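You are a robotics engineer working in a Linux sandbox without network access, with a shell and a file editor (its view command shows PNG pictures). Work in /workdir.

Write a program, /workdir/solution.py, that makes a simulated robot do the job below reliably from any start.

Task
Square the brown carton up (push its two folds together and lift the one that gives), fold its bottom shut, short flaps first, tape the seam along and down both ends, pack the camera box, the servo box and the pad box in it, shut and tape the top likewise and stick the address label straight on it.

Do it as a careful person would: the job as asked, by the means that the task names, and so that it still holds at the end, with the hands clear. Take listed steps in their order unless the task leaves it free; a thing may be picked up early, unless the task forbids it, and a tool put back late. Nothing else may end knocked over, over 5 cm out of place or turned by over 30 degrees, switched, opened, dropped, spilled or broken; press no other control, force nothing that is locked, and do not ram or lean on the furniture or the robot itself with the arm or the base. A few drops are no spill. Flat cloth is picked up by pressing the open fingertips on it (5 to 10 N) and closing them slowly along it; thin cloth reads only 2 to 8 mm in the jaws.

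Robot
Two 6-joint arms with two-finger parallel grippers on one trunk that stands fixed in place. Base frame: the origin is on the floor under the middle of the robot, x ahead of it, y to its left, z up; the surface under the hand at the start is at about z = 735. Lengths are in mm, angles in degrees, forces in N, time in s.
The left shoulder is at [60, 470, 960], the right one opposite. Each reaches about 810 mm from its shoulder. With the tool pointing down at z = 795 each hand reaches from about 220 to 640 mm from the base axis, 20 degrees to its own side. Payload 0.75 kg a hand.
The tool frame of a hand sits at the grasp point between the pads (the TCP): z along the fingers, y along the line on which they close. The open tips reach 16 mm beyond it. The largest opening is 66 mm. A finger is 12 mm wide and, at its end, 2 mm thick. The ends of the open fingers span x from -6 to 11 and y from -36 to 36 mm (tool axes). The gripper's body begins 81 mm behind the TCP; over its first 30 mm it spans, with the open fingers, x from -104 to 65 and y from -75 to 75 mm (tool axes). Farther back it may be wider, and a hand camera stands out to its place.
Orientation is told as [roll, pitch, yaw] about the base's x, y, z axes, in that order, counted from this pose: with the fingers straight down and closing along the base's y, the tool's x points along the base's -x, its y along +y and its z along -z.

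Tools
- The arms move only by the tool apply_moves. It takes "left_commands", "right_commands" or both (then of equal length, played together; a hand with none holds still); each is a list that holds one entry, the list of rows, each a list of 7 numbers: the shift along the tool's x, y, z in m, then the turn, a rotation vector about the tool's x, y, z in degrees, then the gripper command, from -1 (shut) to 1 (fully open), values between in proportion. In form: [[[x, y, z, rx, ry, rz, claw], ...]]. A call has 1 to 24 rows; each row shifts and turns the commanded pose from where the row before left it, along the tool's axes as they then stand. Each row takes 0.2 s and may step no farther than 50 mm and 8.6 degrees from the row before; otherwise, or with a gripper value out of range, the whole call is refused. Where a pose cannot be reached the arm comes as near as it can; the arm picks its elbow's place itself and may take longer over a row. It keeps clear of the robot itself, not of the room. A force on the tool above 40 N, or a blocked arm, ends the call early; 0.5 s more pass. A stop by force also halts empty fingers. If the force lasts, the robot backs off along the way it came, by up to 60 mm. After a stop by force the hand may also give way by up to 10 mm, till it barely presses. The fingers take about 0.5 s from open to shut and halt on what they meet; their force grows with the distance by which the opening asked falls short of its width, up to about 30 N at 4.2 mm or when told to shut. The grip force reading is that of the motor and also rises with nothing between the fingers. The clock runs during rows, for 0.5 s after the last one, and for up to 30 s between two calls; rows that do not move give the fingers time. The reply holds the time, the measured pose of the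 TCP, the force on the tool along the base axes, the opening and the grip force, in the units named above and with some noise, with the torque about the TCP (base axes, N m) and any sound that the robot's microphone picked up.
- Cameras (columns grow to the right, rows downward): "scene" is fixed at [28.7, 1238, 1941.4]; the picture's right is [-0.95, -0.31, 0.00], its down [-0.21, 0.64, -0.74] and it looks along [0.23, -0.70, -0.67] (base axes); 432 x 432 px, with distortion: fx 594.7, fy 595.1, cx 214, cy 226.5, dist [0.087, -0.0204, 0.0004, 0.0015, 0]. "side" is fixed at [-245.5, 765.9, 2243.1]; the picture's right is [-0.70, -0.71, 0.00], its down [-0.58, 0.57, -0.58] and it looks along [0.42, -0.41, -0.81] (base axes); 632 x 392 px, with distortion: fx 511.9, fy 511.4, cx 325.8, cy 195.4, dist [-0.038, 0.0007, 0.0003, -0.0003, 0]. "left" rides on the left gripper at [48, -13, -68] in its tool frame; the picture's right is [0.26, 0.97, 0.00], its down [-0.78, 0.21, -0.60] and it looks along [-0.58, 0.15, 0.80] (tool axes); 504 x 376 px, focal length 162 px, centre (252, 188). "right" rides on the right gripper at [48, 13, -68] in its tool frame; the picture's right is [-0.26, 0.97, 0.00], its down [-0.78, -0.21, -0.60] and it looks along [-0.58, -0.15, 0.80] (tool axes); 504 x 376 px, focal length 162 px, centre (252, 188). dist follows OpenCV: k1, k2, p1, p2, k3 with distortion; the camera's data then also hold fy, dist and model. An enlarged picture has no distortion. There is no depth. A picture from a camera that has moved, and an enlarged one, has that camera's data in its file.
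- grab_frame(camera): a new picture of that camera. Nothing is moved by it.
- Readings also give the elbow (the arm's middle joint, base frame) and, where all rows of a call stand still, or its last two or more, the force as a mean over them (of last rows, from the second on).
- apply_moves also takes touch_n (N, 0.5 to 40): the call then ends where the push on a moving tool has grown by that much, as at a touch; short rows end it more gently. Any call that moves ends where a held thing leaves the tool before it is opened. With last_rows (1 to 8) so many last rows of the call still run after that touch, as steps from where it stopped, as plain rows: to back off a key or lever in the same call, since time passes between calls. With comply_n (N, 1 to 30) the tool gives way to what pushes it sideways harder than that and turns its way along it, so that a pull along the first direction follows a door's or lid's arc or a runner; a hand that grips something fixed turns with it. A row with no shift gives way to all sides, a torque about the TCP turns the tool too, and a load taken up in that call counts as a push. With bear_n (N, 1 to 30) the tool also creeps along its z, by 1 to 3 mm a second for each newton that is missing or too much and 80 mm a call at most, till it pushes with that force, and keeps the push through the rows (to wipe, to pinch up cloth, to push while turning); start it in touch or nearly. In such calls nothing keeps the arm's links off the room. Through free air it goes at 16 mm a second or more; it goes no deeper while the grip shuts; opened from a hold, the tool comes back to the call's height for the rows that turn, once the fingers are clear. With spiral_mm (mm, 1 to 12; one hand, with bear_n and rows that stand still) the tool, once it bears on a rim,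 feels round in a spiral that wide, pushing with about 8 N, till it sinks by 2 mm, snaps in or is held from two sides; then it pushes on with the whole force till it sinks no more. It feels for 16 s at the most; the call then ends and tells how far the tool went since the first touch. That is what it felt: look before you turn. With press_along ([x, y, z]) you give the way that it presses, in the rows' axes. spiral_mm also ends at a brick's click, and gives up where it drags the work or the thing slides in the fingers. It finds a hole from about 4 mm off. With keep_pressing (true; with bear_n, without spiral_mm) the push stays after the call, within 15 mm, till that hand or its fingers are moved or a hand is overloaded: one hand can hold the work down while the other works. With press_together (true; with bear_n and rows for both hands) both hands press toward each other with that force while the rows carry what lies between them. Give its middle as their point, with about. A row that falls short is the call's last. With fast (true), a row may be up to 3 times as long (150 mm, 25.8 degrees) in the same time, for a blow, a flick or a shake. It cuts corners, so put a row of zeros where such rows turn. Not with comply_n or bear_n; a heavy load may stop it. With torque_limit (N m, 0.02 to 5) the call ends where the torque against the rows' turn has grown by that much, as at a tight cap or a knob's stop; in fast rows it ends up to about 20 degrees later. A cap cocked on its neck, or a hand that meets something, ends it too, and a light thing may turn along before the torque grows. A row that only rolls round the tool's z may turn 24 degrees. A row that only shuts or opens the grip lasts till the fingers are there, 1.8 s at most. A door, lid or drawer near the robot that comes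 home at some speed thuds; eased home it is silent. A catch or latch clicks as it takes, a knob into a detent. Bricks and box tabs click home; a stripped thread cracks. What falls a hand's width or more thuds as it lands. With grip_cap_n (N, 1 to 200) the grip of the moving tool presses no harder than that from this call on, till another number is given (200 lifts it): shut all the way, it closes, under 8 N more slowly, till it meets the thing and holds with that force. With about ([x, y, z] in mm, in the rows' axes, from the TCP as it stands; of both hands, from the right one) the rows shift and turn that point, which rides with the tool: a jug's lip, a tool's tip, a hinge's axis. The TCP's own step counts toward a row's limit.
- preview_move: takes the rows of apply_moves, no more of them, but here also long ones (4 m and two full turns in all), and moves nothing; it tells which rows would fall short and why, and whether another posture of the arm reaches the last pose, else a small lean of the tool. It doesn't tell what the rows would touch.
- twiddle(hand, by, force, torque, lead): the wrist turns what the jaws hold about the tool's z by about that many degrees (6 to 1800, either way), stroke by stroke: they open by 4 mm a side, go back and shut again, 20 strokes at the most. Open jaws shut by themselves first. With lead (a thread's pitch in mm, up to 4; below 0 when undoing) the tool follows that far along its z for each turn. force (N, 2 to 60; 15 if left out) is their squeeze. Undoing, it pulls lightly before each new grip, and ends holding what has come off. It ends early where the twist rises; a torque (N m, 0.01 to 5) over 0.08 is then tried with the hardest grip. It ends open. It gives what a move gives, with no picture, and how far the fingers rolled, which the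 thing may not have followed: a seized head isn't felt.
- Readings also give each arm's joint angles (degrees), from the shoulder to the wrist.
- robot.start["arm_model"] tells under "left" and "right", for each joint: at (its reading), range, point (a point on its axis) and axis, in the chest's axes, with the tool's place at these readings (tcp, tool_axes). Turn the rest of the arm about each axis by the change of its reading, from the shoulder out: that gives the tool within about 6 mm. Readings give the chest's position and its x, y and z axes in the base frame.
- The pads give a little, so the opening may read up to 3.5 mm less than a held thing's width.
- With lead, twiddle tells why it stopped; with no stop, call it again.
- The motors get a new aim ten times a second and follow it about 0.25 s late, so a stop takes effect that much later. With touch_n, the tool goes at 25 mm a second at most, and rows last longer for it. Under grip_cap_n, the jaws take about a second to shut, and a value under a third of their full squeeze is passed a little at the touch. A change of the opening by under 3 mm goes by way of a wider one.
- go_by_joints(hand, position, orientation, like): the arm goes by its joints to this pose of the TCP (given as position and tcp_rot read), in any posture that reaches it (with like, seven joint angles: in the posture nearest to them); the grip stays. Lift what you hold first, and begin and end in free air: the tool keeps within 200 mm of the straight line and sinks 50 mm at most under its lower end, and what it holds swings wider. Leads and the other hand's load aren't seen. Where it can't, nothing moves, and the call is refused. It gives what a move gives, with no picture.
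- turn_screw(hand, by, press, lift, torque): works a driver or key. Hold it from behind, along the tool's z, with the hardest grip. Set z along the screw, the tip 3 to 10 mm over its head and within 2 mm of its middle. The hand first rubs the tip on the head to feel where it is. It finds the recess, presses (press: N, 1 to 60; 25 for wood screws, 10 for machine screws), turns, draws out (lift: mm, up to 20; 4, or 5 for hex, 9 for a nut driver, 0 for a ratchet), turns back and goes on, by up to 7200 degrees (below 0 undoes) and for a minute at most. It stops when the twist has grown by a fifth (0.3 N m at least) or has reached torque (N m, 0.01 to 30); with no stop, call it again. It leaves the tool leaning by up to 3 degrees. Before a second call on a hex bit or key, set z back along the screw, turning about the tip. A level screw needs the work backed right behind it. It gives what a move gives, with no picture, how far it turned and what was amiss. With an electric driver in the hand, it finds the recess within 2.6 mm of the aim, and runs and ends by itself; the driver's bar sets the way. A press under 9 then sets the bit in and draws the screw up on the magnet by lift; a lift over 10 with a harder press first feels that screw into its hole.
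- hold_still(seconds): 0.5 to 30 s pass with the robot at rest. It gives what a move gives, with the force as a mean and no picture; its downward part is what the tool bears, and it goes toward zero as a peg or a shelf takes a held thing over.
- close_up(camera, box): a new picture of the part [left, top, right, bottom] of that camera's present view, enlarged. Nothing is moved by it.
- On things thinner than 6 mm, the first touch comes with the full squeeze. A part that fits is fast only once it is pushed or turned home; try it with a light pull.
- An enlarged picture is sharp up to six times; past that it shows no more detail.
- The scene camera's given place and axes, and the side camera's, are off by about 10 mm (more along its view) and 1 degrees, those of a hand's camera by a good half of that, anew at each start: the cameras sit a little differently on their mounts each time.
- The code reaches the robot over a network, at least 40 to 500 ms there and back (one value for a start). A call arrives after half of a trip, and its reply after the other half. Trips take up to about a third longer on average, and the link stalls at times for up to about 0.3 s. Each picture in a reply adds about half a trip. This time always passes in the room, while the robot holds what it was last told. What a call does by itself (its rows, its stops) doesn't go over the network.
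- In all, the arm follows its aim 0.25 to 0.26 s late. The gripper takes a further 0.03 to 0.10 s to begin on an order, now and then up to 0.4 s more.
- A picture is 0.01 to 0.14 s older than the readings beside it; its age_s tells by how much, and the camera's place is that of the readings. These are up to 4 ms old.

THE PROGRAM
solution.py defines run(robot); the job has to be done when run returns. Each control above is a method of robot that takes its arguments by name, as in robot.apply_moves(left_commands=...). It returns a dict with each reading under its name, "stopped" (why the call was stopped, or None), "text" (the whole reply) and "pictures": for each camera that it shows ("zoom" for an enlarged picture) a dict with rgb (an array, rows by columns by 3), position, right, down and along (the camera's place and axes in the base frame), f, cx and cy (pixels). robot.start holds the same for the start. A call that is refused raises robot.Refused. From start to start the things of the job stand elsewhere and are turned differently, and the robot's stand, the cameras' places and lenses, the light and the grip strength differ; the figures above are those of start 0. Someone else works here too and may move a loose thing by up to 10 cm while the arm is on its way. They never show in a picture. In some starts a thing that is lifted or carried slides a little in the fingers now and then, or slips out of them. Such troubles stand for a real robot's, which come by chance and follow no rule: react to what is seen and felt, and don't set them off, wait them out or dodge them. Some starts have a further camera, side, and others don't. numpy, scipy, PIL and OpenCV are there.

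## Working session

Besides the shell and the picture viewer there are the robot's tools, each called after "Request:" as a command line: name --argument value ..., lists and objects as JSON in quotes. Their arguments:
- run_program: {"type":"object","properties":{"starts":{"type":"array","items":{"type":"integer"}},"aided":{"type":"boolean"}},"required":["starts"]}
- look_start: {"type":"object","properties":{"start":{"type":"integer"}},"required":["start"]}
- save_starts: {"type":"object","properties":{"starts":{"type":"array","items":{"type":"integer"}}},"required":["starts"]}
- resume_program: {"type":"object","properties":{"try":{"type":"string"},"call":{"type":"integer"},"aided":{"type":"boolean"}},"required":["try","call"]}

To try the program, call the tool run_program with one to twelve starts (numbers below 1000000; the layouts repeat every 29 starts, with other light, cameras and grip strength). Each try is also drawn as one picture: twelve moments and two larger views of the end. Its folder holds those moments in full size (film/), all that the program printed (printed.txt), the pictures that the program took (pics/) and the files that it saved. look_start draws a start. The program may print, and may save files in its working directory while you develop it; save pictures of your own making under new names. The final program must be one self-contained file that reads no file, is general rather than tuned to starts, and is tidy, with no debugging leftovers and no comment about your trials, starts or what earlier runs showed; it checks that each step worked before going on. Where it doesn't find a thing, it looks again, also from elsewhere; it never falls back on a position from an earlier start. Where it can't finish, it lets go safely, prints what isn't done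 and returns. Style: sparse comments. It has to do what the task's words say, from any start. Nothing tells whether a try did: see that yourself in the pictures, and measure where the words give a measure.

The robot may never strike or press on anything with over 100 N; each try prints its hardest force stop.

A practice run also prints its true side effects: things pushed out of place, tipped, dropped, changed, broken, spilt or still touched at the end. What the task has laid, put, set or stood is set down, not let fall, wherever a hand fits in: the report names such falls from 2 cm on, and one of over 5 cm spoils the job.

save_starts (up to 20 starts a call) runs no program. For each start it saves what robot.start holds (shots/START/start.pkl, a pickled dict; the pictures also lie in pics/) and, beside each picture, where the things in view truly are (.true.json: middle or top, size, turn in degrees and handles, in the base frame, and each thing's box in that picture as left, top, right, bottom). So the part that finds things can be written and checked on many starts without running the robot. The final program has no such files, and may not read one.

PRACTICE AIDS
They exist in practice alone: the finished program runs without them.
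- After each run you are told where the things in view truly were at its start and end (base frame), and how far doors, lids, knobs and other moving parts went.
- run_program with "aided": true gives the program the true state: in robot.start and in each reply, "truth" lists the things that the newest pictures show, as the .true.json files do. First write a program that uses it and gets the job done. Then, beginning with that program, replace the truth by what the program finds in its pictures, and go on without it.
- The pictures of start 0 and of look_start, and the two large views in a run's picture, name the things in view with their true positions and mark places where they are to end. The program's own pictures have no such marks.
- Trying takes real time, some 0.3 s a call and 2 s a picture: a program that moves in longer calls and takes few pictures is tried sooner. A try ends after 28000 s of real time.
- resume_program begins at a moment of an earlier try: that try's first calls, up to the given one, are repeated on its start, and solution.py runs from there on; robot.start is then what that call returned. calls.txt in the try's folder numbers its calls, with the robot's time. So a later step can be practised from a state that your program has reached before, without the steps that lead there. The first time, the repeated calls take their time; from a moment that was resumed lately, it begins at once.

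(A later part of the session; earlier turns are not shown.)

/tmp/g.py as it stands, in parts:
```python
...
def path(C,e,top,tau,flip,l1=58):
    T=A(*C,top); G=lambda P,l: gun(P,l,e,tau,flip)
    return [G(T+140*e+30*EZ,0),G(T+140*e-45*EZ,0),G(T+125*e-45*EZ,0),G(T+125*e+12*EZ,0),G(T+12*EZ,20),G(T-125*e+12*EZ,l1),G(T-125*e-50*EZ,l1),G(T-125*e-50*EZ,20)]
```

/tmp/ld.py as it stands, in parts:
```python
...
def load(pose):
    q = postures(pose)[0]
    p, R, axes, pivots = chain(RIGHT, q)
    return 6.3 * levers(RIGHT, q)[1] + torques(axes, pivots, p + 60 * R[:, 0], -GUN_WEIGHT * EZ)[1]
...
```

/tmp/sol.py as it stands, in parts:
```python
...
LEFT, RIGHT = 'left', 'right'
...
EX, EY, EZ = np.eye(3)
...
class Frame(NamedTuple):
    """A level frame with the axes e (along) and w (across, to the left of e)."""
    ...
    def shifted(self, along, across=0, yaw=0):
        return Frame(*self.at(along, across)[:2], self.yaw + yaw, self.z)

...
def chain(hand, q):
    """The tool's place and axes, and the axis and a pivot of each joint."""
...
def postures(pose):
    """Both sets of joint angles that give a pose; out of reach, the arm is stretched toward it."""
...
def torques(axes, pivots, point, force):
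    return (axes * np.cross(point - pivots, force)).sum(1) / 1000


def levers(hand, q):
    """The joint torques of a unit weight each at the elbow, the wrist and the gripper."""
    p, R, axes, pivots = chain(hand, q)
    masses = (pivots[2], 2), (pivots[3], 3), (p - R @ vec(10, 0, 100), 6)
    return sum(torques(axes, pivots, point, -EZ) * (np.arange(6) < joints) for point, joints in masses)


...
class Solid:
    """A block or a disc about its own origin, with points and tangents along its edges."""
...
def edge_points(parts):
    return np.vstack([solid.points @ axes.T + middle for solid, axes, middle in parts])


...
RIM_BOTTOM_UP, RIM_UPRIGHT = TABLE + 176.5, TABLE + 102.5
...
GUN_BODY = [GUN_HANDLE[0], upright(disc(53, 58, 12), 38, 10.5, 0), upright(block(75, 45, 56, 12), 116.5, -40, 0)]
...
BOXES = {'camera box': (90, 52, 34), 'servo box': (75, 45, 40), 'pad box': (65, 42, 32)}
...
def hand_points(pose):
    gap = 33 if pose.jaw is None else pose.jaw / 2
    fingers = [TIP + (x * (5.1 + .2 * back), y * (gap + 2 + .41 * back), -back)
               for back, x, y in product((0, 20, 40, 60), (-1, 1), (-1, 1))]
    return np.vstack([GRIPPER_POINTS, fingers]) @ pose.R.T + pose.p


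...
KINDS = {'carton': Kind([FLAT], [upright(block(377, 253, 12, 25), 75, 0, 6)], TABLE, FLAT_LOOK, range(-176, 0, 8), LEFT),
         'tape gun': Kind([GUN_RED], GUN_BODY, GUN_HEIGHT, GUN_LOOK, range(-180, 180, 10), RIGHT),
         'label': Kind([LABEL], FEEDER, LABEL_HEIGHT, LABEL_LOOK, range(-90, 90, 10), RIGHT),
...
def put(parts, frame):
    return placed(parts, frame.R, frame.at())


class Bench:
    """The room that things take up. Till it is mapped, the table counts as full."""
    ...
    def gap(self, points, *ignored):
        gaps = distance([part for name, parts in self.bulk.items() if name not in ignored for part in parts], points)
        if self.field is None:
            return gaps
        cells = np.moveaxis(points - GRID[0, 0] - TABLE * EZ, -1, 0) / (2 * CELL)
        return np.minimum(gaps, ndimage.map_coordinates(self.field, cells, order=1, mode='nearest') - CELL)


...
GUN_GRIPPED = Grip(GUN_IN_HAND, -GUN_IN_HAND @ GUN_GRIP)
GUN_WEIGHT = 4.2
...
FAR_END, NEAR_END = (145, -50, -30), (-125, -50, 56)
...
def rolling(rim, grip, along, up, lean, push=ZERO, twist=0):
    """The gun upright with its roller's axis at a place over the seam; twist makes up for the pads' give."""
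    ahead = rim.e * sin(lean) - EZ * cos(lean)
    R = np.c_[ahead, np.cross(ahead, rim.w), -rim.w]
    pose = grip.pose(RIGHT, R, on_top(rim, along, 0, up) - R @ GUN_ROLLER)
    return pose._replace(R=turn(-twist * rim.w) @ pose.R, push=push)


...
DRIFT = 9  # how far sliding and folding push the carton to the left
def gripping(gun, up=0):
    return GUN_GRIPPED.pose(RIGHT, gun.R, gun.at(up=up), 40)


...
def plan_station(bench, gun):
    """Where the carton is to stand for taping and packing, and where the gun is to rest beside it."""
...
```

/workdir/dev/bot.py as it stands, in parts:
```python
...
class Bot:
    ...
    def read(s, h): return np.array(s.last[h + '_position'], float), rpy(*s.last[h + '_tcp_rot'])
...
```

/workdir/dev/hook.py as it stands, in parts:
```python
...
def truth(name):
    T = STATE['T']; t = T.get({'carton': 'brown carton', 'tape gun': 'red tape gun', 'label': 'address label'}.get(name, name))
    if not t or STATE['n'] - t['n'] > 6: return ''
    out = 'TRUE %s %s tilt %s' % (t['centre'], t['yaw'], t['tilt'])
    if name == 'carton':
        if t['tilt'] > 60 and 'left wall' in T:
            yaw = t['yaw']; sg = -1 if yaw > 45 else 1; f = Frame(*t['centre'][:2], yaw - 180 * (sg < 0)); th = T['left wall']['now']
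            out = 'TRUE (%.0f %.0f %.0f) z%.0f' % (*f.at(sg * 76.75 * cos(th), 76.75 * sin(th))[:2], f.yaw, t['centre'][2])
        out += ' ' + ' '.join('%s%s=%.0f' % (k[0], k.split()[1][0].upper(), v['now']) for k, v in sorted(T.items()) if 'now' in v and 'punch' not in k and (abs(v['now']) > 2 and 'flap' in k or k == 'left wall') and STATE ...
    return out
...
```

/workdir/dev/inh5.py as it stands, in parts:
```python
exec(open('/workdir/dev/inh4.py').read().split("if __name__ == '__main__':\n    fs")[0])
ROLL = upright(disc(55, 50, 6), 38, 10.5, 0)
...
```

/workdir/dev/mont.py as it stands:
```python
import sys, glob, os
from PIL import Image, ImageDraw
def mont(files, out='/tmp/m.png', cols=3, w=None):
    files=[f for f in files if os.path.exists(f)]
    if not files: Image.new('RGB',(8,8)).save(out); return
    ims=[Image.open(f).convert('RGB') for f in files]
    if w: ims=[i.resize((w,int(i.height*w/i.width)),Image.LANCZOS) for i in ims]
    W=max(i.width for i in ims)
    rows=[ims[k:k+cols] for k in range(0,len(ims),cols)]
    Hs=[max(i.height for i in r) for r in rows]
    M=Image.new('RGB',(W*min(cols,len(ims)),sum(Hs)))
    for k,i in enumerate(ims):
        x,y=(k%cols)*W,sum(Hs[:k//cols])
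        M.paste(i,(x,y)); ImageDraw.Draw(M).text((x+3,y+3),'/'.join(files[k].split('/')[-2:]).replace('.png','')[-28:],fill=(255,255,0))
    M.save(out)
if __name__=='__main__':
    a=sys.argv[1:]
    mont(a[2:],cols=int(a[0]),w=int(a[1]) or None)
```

```bash
cd /workdir; W=230 dev/L 103_start13 17 17 a | awk '/\. 665 /{on=1} on' | head -24; W=230 dev/L 103_start13 17 17 | grep -E "is_taped|locate|TROUBLE"; python3 dev/mont.py 1 1900 runs/103_start13/v0669_carton.jpg runs/103_start13/v0764_carton.jpg
```

```text
  . 665 1181s a  r [ 461 -259  967] e[ 1.  -0.5  4. ] r0.5 F[ 0  0 -2] o65.8   
     fit [379.8  -9.6 -37.1  91.6  73.8  90.   89.6  90. ] [82 84 48 55]
     fit [379.7  -9.9 -37.   91.6  50.7  88.   79.3  88. ] [68 84 51 55]
   locate (380 -10 -37.1) [73.8 90.  89.6 90. ] TRUE (378 -13 -37) z787 bB=90 bT=90 fB=90 fT=90 lB=90 lT=90 lW=89 rT=90
   is_taped False [[0], [0], [0], [0], [0]]
   TROUBLE the tape does not run along the seam and down both ends ['tape:1857']
  . 670 1186s a  l [ 329  339 1101] e[-0.4 -0.6  1.6] r0.3 F[ 1 -1 -2] o65.8   
  . 671 1187s g  l [ 330  320 1040] e[0.  0.1 1. ] r0.3 F[0 0 2] o65.8   
  . 672 1189s a  r [ 462 -278 1029] e[-0.7 -1.2  1.9] r0.2 F[ 1  1 -2] o65.8   
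  . 673 1191s g  r [ 330 -320 1040] e[ 0.4 -0.3  1. ] r0.2 F[2 1 1] o65.8   
     fit [380.   -9.2 -37.   91.5  74.   89.4  90.6  90.3] [79 67 44 50]
     fit [379.3 -10.2 -36.9  91.5  20.2  19.6   4.3   4.6] [54 35  9 41]
     fit [379.6  -9.8 -36.9  91.6  22.4  86.   20.7  86.6] [51 38 15 41]
     fit [379.7  -9.6 -36.9  91.6  51.2  88.   80.1  88. ] [66 58 51 49]
     fit [380.   -9.2 -37.   91.5  74.2  89.4  90.6  90.5] [80 66 44 51]
     fit [379.3 -10.1 -36.9  91.6 -48.   19.6 -36.3   9.6] [44 32  8 40]
   locate (380 -9 -37.0) [74.  89.4 90.6 90.3] TRUE (378 -13 -37) z787 bT=90 fB=90 fT=90 lB=90 lT=90 lW=89 rT=90
     fit [380.   -9.1 -37.   91.5  74.1  88.9  91.1  90.9] [74 69 43 52]
     fit [379.8  -9.4 -37.   91.6  51.1  87.7  81.   88. ] [62 60 52 50]
     fit [380.   -9.  -37.   91.5  74.5  89.5  91.1  90.4] [76 68 43 52]
   locate (380 -9 -37.0) [74.1 88.9 91.1 90.9] TRUE (378 -13 -37) z787 bT=90 fT=90 lT=90 lW=89 rT=90
  . 682 1199s g  r [ 461 -258  968] e[0.4 0.2 0.5] r0.2 F[-4  0  0] o65.8   
     fit [379.8  -9.4 -37.1  91.5  74.2  90.   90.1  90. ] [79 88 44 54]
     fit [379.6  -9.6 -37.   91.5  51.2  88.   78.1  88. ] [66 88 50 53]
   locate (380 -10 -37.2) [50.9 87.6 52.9 89. ] TRUE (378 -14 -37) z787 bT=52 fT=50 lT=88 lW=89 rT=88
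   locate (380 -10 -37.1) [73.8 90.  89.6 90. ] TRUE (378 -13 -37) z787 bB=90 bT=90 fB=90 fT=90 lB=90 lT=90 lW=89 rT=90
   is_taped False [[0], [0], [0], [0], [0]]
   TROUBLE the tape does not run along the seam and down both ends ['tape:1857']
   locate (380 -9 -37.0) [74.  89.4 90.6 90.3] TRUE (378 -13 -37) z787 bT=90 fB=90 fT=90 lB=90 lT=90 lW=89 rT=90
   locate (380 -9 -37.0) [74.1 88.9 91.1 90.9] TRUE (378 -13 -37) z787 bT=90 fT=90 lT=90 lW=89 rT=90
   locate (380 -9 -37.1) [74.2 90.  90.1 90. ] TRUE (378 -13 -37) z787 bT=90 fB=90 fT=90 lB=90 lT=90 lW=89 rT=90
   is_taped False [[0], [0], [0], [0], [0]]
   locate (381 -11 -37.0) [74.1 90.  89.6 90. ] TRUE (379 -15 -37) z787 bB=90 bT=90 fB=90 fT=90 lB=90 lT=90 lW=89 rT=90
   is_taped False [[0], [0], [0], [0], [0]]
   TROUBLE the tape does not run along the seam and down both ends ['tape:1857']
   locate (381 -11 -36.9) [74.3 89.4 90.8 90.6] TRUE (379 -15 -37) z787 bT=90 fB=90 fT=90 lB=90 lT=90 lW=89 rT=90
   locate (381 -11 -37.0) [74.4 88.8 90.6 91.4] TRUE (379 -15 -37) z787 bT=90 fT=90 lT=90 lW=89 rT=90
   locate (381 -12 -37.0) [74.7 89.7 90.2 90. ] TRUE (379 -15 -37) z787 bT=90 fB=90 fT=90 lB=90 lT=90 lW=89 rT=90
   is_taped False [[0], [0], [0], [0], [0]]
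   TROUBLE the tape does not run unbroken along the seam ['tape:1848', 'tape_seam:1809', 'lay_on_seam:1789']
```

View /tmp/m.png

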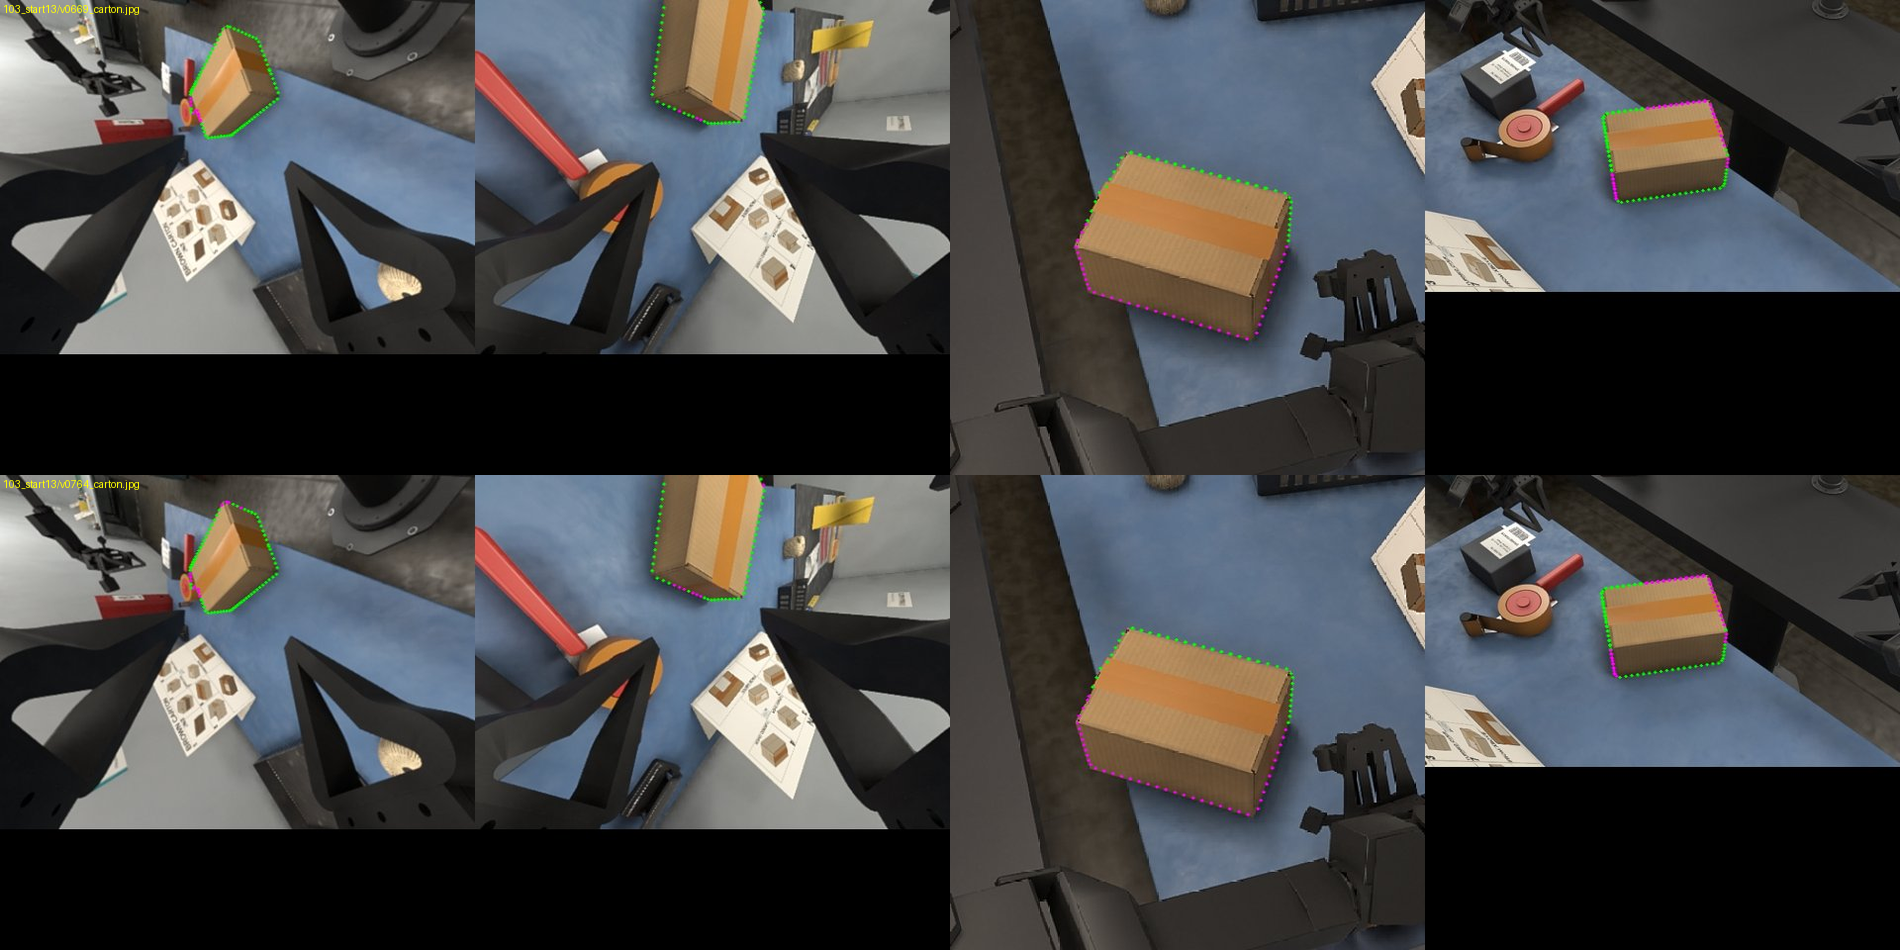

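```bash
cd /workdir; grep -n -E "^ *(66[5-9])\b" runs/103_start13/calls.txt | cut -c1-160; ls runs/103_start13/pics | grep png | awk 'NR>=215 && NR<=250' | tr '\n' ' '; for r in runs/103_start{1,5,13} runs/093_start{6,8,10}; do echo $r; grep -E "HEARD.*snap" $r/log.txt | sed 's/.*\. \([0-9]*\) .*r \(\[[^]]*\]\) e.*HEARD/\1 \2/' | tr '\n' ';'; echo; done
```

```text
665:665 1180.9 s apply_moves
666:666 1181.4 s grab_frame
667:667 1182.0 s grab_frame
668:668 1182.7 s close_up
669:669 1183.3 s close_up
585_zoom.png 587_right.png 588_left.png 589_zoom.png 590_zoom.png 592_right.png 593_left.png 594_zoom.png 595_zoom.png 597_right.png 598_left.png 599_zoom.png 600_zoom.png 615_left.png 616_right.png 617_zoom.png 618_zoom.png 624_left.png 625_right.png 626_zoom.png 627_zoom.png 640_left.png 641_right.png 642_zoom.png 643_zoom.png 644_left.png 645_right.png 646_zoom.png 647_zoom.png 651_right.png 652_zoom.png 653_zoom.png 655_right.png 656_zoom.png 657_zoom.png 664_right.png runs/103_start1
355 [ 202  154 1045] snap  ;627 [193 144 967] snap  ;
runs/103_start5
372 [ 204  139 1049] snap  ;682 [ 579 -161  929] rip, snap, rip  ;683 [ 579 -161  972] snap, rip, rip  ;705 [203 136 974] snap  ;
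runs/103_start13
361 [ 208  144 1044] snap  ;628 [ 579 -151  930] rip, snap, rip  ;629 [ 579 -151  973] snap, rip, rip  ;646 [177 158 922] rip, snap, rip  ;650 [194 145 969] snap  ;722 [ 578 -151  930] rip, snap, rip  ;723 [ 578 -151  973] snap, rip, rip  ;740 [176 159 922] rip, snap, rip  ;744 [193 145 970] snap  ;817 [ 580 -154  932] rip, snap, rip  ;818 [ 580 -154  975] snap, rip  ;831 [ 546 -129 1086] snap  ;
runs/093_start6
330 [ 241  136 1044] snap  ;602 [212 138 917] rip, rip, snap, rip  ;608 [228 125 969] snap  ;
runs/093_start8
365 [ 246  129 1061] snap  ;668 [242 131 970] snap  ;
runs/093_start10
367 [ 200  146 1042] snap  ;620 [165 147 917] rip, rip, snap, rip  ;625 [184 134 967] snap  ;
```

```bash
cd /workdir; ls runs/103_start13/pics | grep png | awk 'NR>=250 && NR<=290' | tr '\n' ' '; echo; python3 - <<'E'
from PIL import Image
import glob
fs=sorted(glob.glob('/workdir/runs/103_start13/pics/*.png'))
import json
for f in fs:
    n=int(f.split('/')[-1][:3])
    if 720<n<800 and 'zoom' not in f:
        d=json.load(open(f[:-4]+'.json')); print(f[-13:], [round(v) for v in d.get('position',[])], end='; ')
E
```

```text
664_right.png 665_right.png 668_right.png 671_right.png 675_right.png 678_right.png 680_right.png 685_right.png 692_right.png 704_right.png 718_right.png 728_left.png 729_right.png 730_zoom.png 731_zoom.png 736_left.png 737_right.png 738_zoom.png 739_zoom.png 740_left.png 741_right.png 742_zoom.png 743_zoom.png 745_left.png 746_right.png 747_zoom.png 748_zoom.png 752_right.png 753_zoom.png 754_zoom.png 761_right.png 762_right.png 765_right.png 769_right.png 772_right.png 775_right.png 777_right.png 782_right.png 789_right.png 801_right.png 815_right.png 
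/728_left.png [276, 360, 1097]; 729_right.png [415, -304, 1021]; /736_left.png [278, 359, 1094]; 737_right.png [276, -362, 1087]; /740_left.png [278, 359, 1093]; 741_right.png [276, -362, 1087]; /745_left.png [278, 359, 1093]; 746_right.png [416, -302, 1017]; 752_right.png [508, -310, 918]; 761_right.png [485, -164, 1032]; 762_right.png [485, -164, 1032]; 765_right.png [473, -252, 1220]; 769_right.png [470, -253, 1241]; 772_right.png [464, -256, 1259]; 775_right.png [457, -259, 1277]; 777_right.png [488, -165, 1032]; 782_right.png [518, -193, 894]; 789_right.png [433, -130, 997]; 
```

```bash
cd /workdir; python3 - <<'E'
from PIL import Image
P='/workdir/runs/103_start13/pics/'
a=Image.open(P+'728_left.png').crop((180,10,320,160)).resize((700,750),Image.LANCZOS)
b=Image.open(P+'729_right.png').crop((170,0,320,150)).resize((750,750),Image.LANCZOS)
im=Image.new('RGB',(1450,750)); im.paste(a,(0,0)); im.paste(b,(700,0)); im.save('/tmp/m.png')
E
```

```text
(no output)
```

View /tmp/m.png

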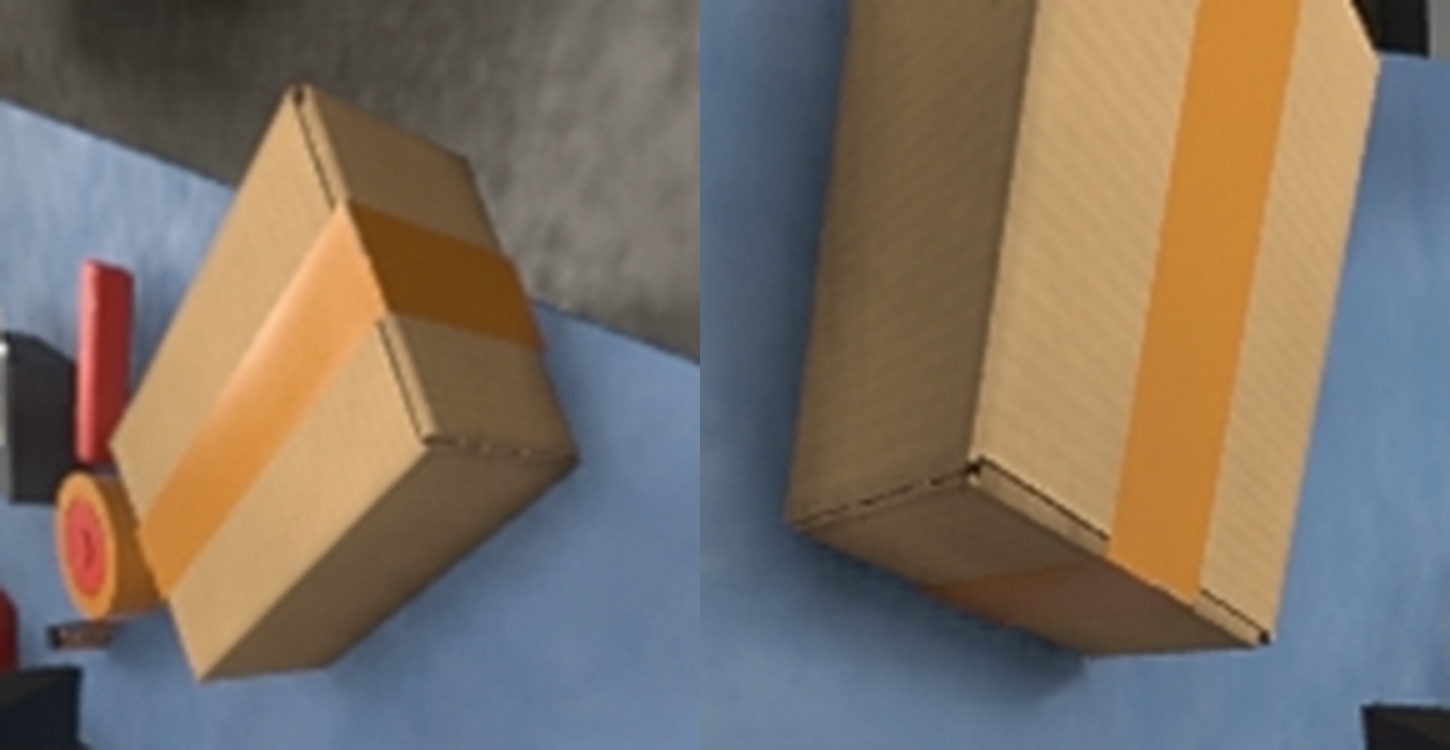

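```bash
cd /workdir; cat > dev/pl.py <<'E'
import sys,glob,pickle,time
sys.path.insert(0,'/tmp')
open('/tmp/sol.py','w').write(''.join(open(f).read() for f in sorted(glob.glob('/workdir/dev/src/[a-g]_*.py'))))
from sol import *
import sol
np.set_printoptions(precision=2,suppress=True,linewidth=200)
def load(pose):
    q = postures(pose)[0]
    p, R, axes, pivots = chain(RIGHT, q)
    return 6.3 * levers(RIGHT, q)[1] + torques(axes, pivots, p + 60 * R[:, 0], -GUN_WEIGHT * EZ)[1]
def benches(step=1):
    out={}
    for f in sorted(glob.glob('/workdir/runs/*/ck_%02d.pkl'%step)):
        s=int(f.split('start')[1].split('/')[0])%29
        out[s]=f
    for s,f in sorted(out.items()):
        try:
            ck=pickle.load(open(f,'rb')); b=ck['_bench']; B=Bench(); B.field,B.edge=b[:2]; B.bulk={}
            for k,parts in b[2].items():
                B.bulk[k]=[]
                for d,R,t in parts: o=Solid.__new__(Solid); vars(o).update(d); B.bulk[k].append((o,R,t))
            yield s,B,{k:Frame(*v[1:]) for k,v in ck['places'].items()}
        except Exception as e: print(s,f,repr(e))
sh=lambda f:'(%.0f %.0f %.0f)'%f[:3]
if __name__=='__main__':
  for s,B,P in benches():
    t=time.time(); st,rest=plan_station(B,P['tape gun']); t=time.time()-t
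    low=st.shifted(0,DRIFT)._replace(z=RIM_UPRIGHT)
    print(s,'edge',B.edge,'gun',sh(P['tape gun']),'label',sh(P['label']),'-> st',sh(st),'rest',sh(rest),'far %.2f near %.2f rest %.2f'%(load(rolling(low,GUN_GRIPPED,*FAR_END)),load(rolling(low,GUN_GRIPPED,*NEAR_END)),load(gripping(rest))),'gap %.0f'%B.gap(np.vstack([hand_points(gripping(rest)), edge_points(put(GUN_BODY, rest))]),'carton','tape gun',*BOXES).min(),'%.1fs'%t)
E
python3 dev/pl.py; ls shots/9/pics
```

```text
0 edge 225.0 gun (435 -273 -5) label (496 -444 -9) -> st (380 -27 -37) rest (435 -273 -5) far 10.06 near 10.16 rest 7.88 gap 44 1.2s
1 edge 240.0 gun (515 -129 6) label (415 -287 2) -> st (380 -7 -36) rest (533 -160 -4) far 10.34 near 10.44 rest 10.70 gap 6 0.9s
2 edge 240.0 gun (480 -206 7) label (500 -428 26) -> st (380 -17 -36) rest (480 -206 7) far 10.20 near 10.30 rest 9.33 gap 70 1.0s
3 edge 150.0 gun (480 -276 4) label (373 -462 19) -> st (380 -27 -37) rest (480 -276 4) far 10.06 near 10.16 rest 8.68 gap 30 0.9s
4 edge 335.0 gun (547 -181 3) label (504 -330 1) -> st (399 -27 -38) rest (537 -198 -7) far 10.26 near 10.37 rest 10.37 gap 12 0.8s
5 edge 235.0 gun (455 -257 7) label (328 -450 9) -> st (380 -27 -37) rest (455 -257 7) far 10.06 near 10.16 rest 8.40 gap 37 1.0s
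6 edge 340.0 gun (543 -192 2) label (497 -341 -0) -> st (409 -37 -40) rest (543 -212 -8) far 10.23 near 10.34 rest 10.34 gap 10 0.9s
8 edge 340.0 gun (536 -233 -8) label (490 -415 13) -> st (409 -47 -41) rest (536 -233 -8) far 10.10 near 10.20 rest 10.03 gap 38 0.8s
9 edge 340.0 gun (529 -138 -10) label (453 -329 11) -> st (410 13 -37) rest (499 -190 -0) far 10.92 near 11.02 rest 9.82 gap 11 0.8s
10 edge 235.0 gun (444 -183 2) label (403 -333 0) -> st (380 -7 -36) rest (475 -201 2) far 10.34 near 10.44 rest 9.30 gap 9 0.9s
12 edge 190.0 gun (462 -250 8) label (448 -426 -12) -> st (380 -27 -37) rest (462 -250 8) far 10.06 near 10.16 rest 8.59 gap 34 0.9s
13 edge 290.0 gun (493 -285 2) label (450 -432 -0) -> st (380 -27 -37) rest (493 -285 2) far 10.06 near 10.16 rest 8.83 gap 23 1.0s
15 edge 280.0 gun (548 -268 -4) label (386 -457 8) -> st (380 -27 -37) rest (548 -268 -4) far 10.06 near 10.16 rest 9.96 gap 43 1.0s
16 edge 235.0 gun (511 -332 -0) label (397 -484 2) -> st (380 -37 -37) rest (511 -332 -0) far 9.92 near 10.02 rest 8.85 gap 27 0.9s
000_left.json
000_left.png
000_left.true.json
000_right.json
000_right.png
000_right.true.json
000_scene.json
000_scene.png
000_scene.true.json
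000_side.json
000_side.png
000_side.true.json
```

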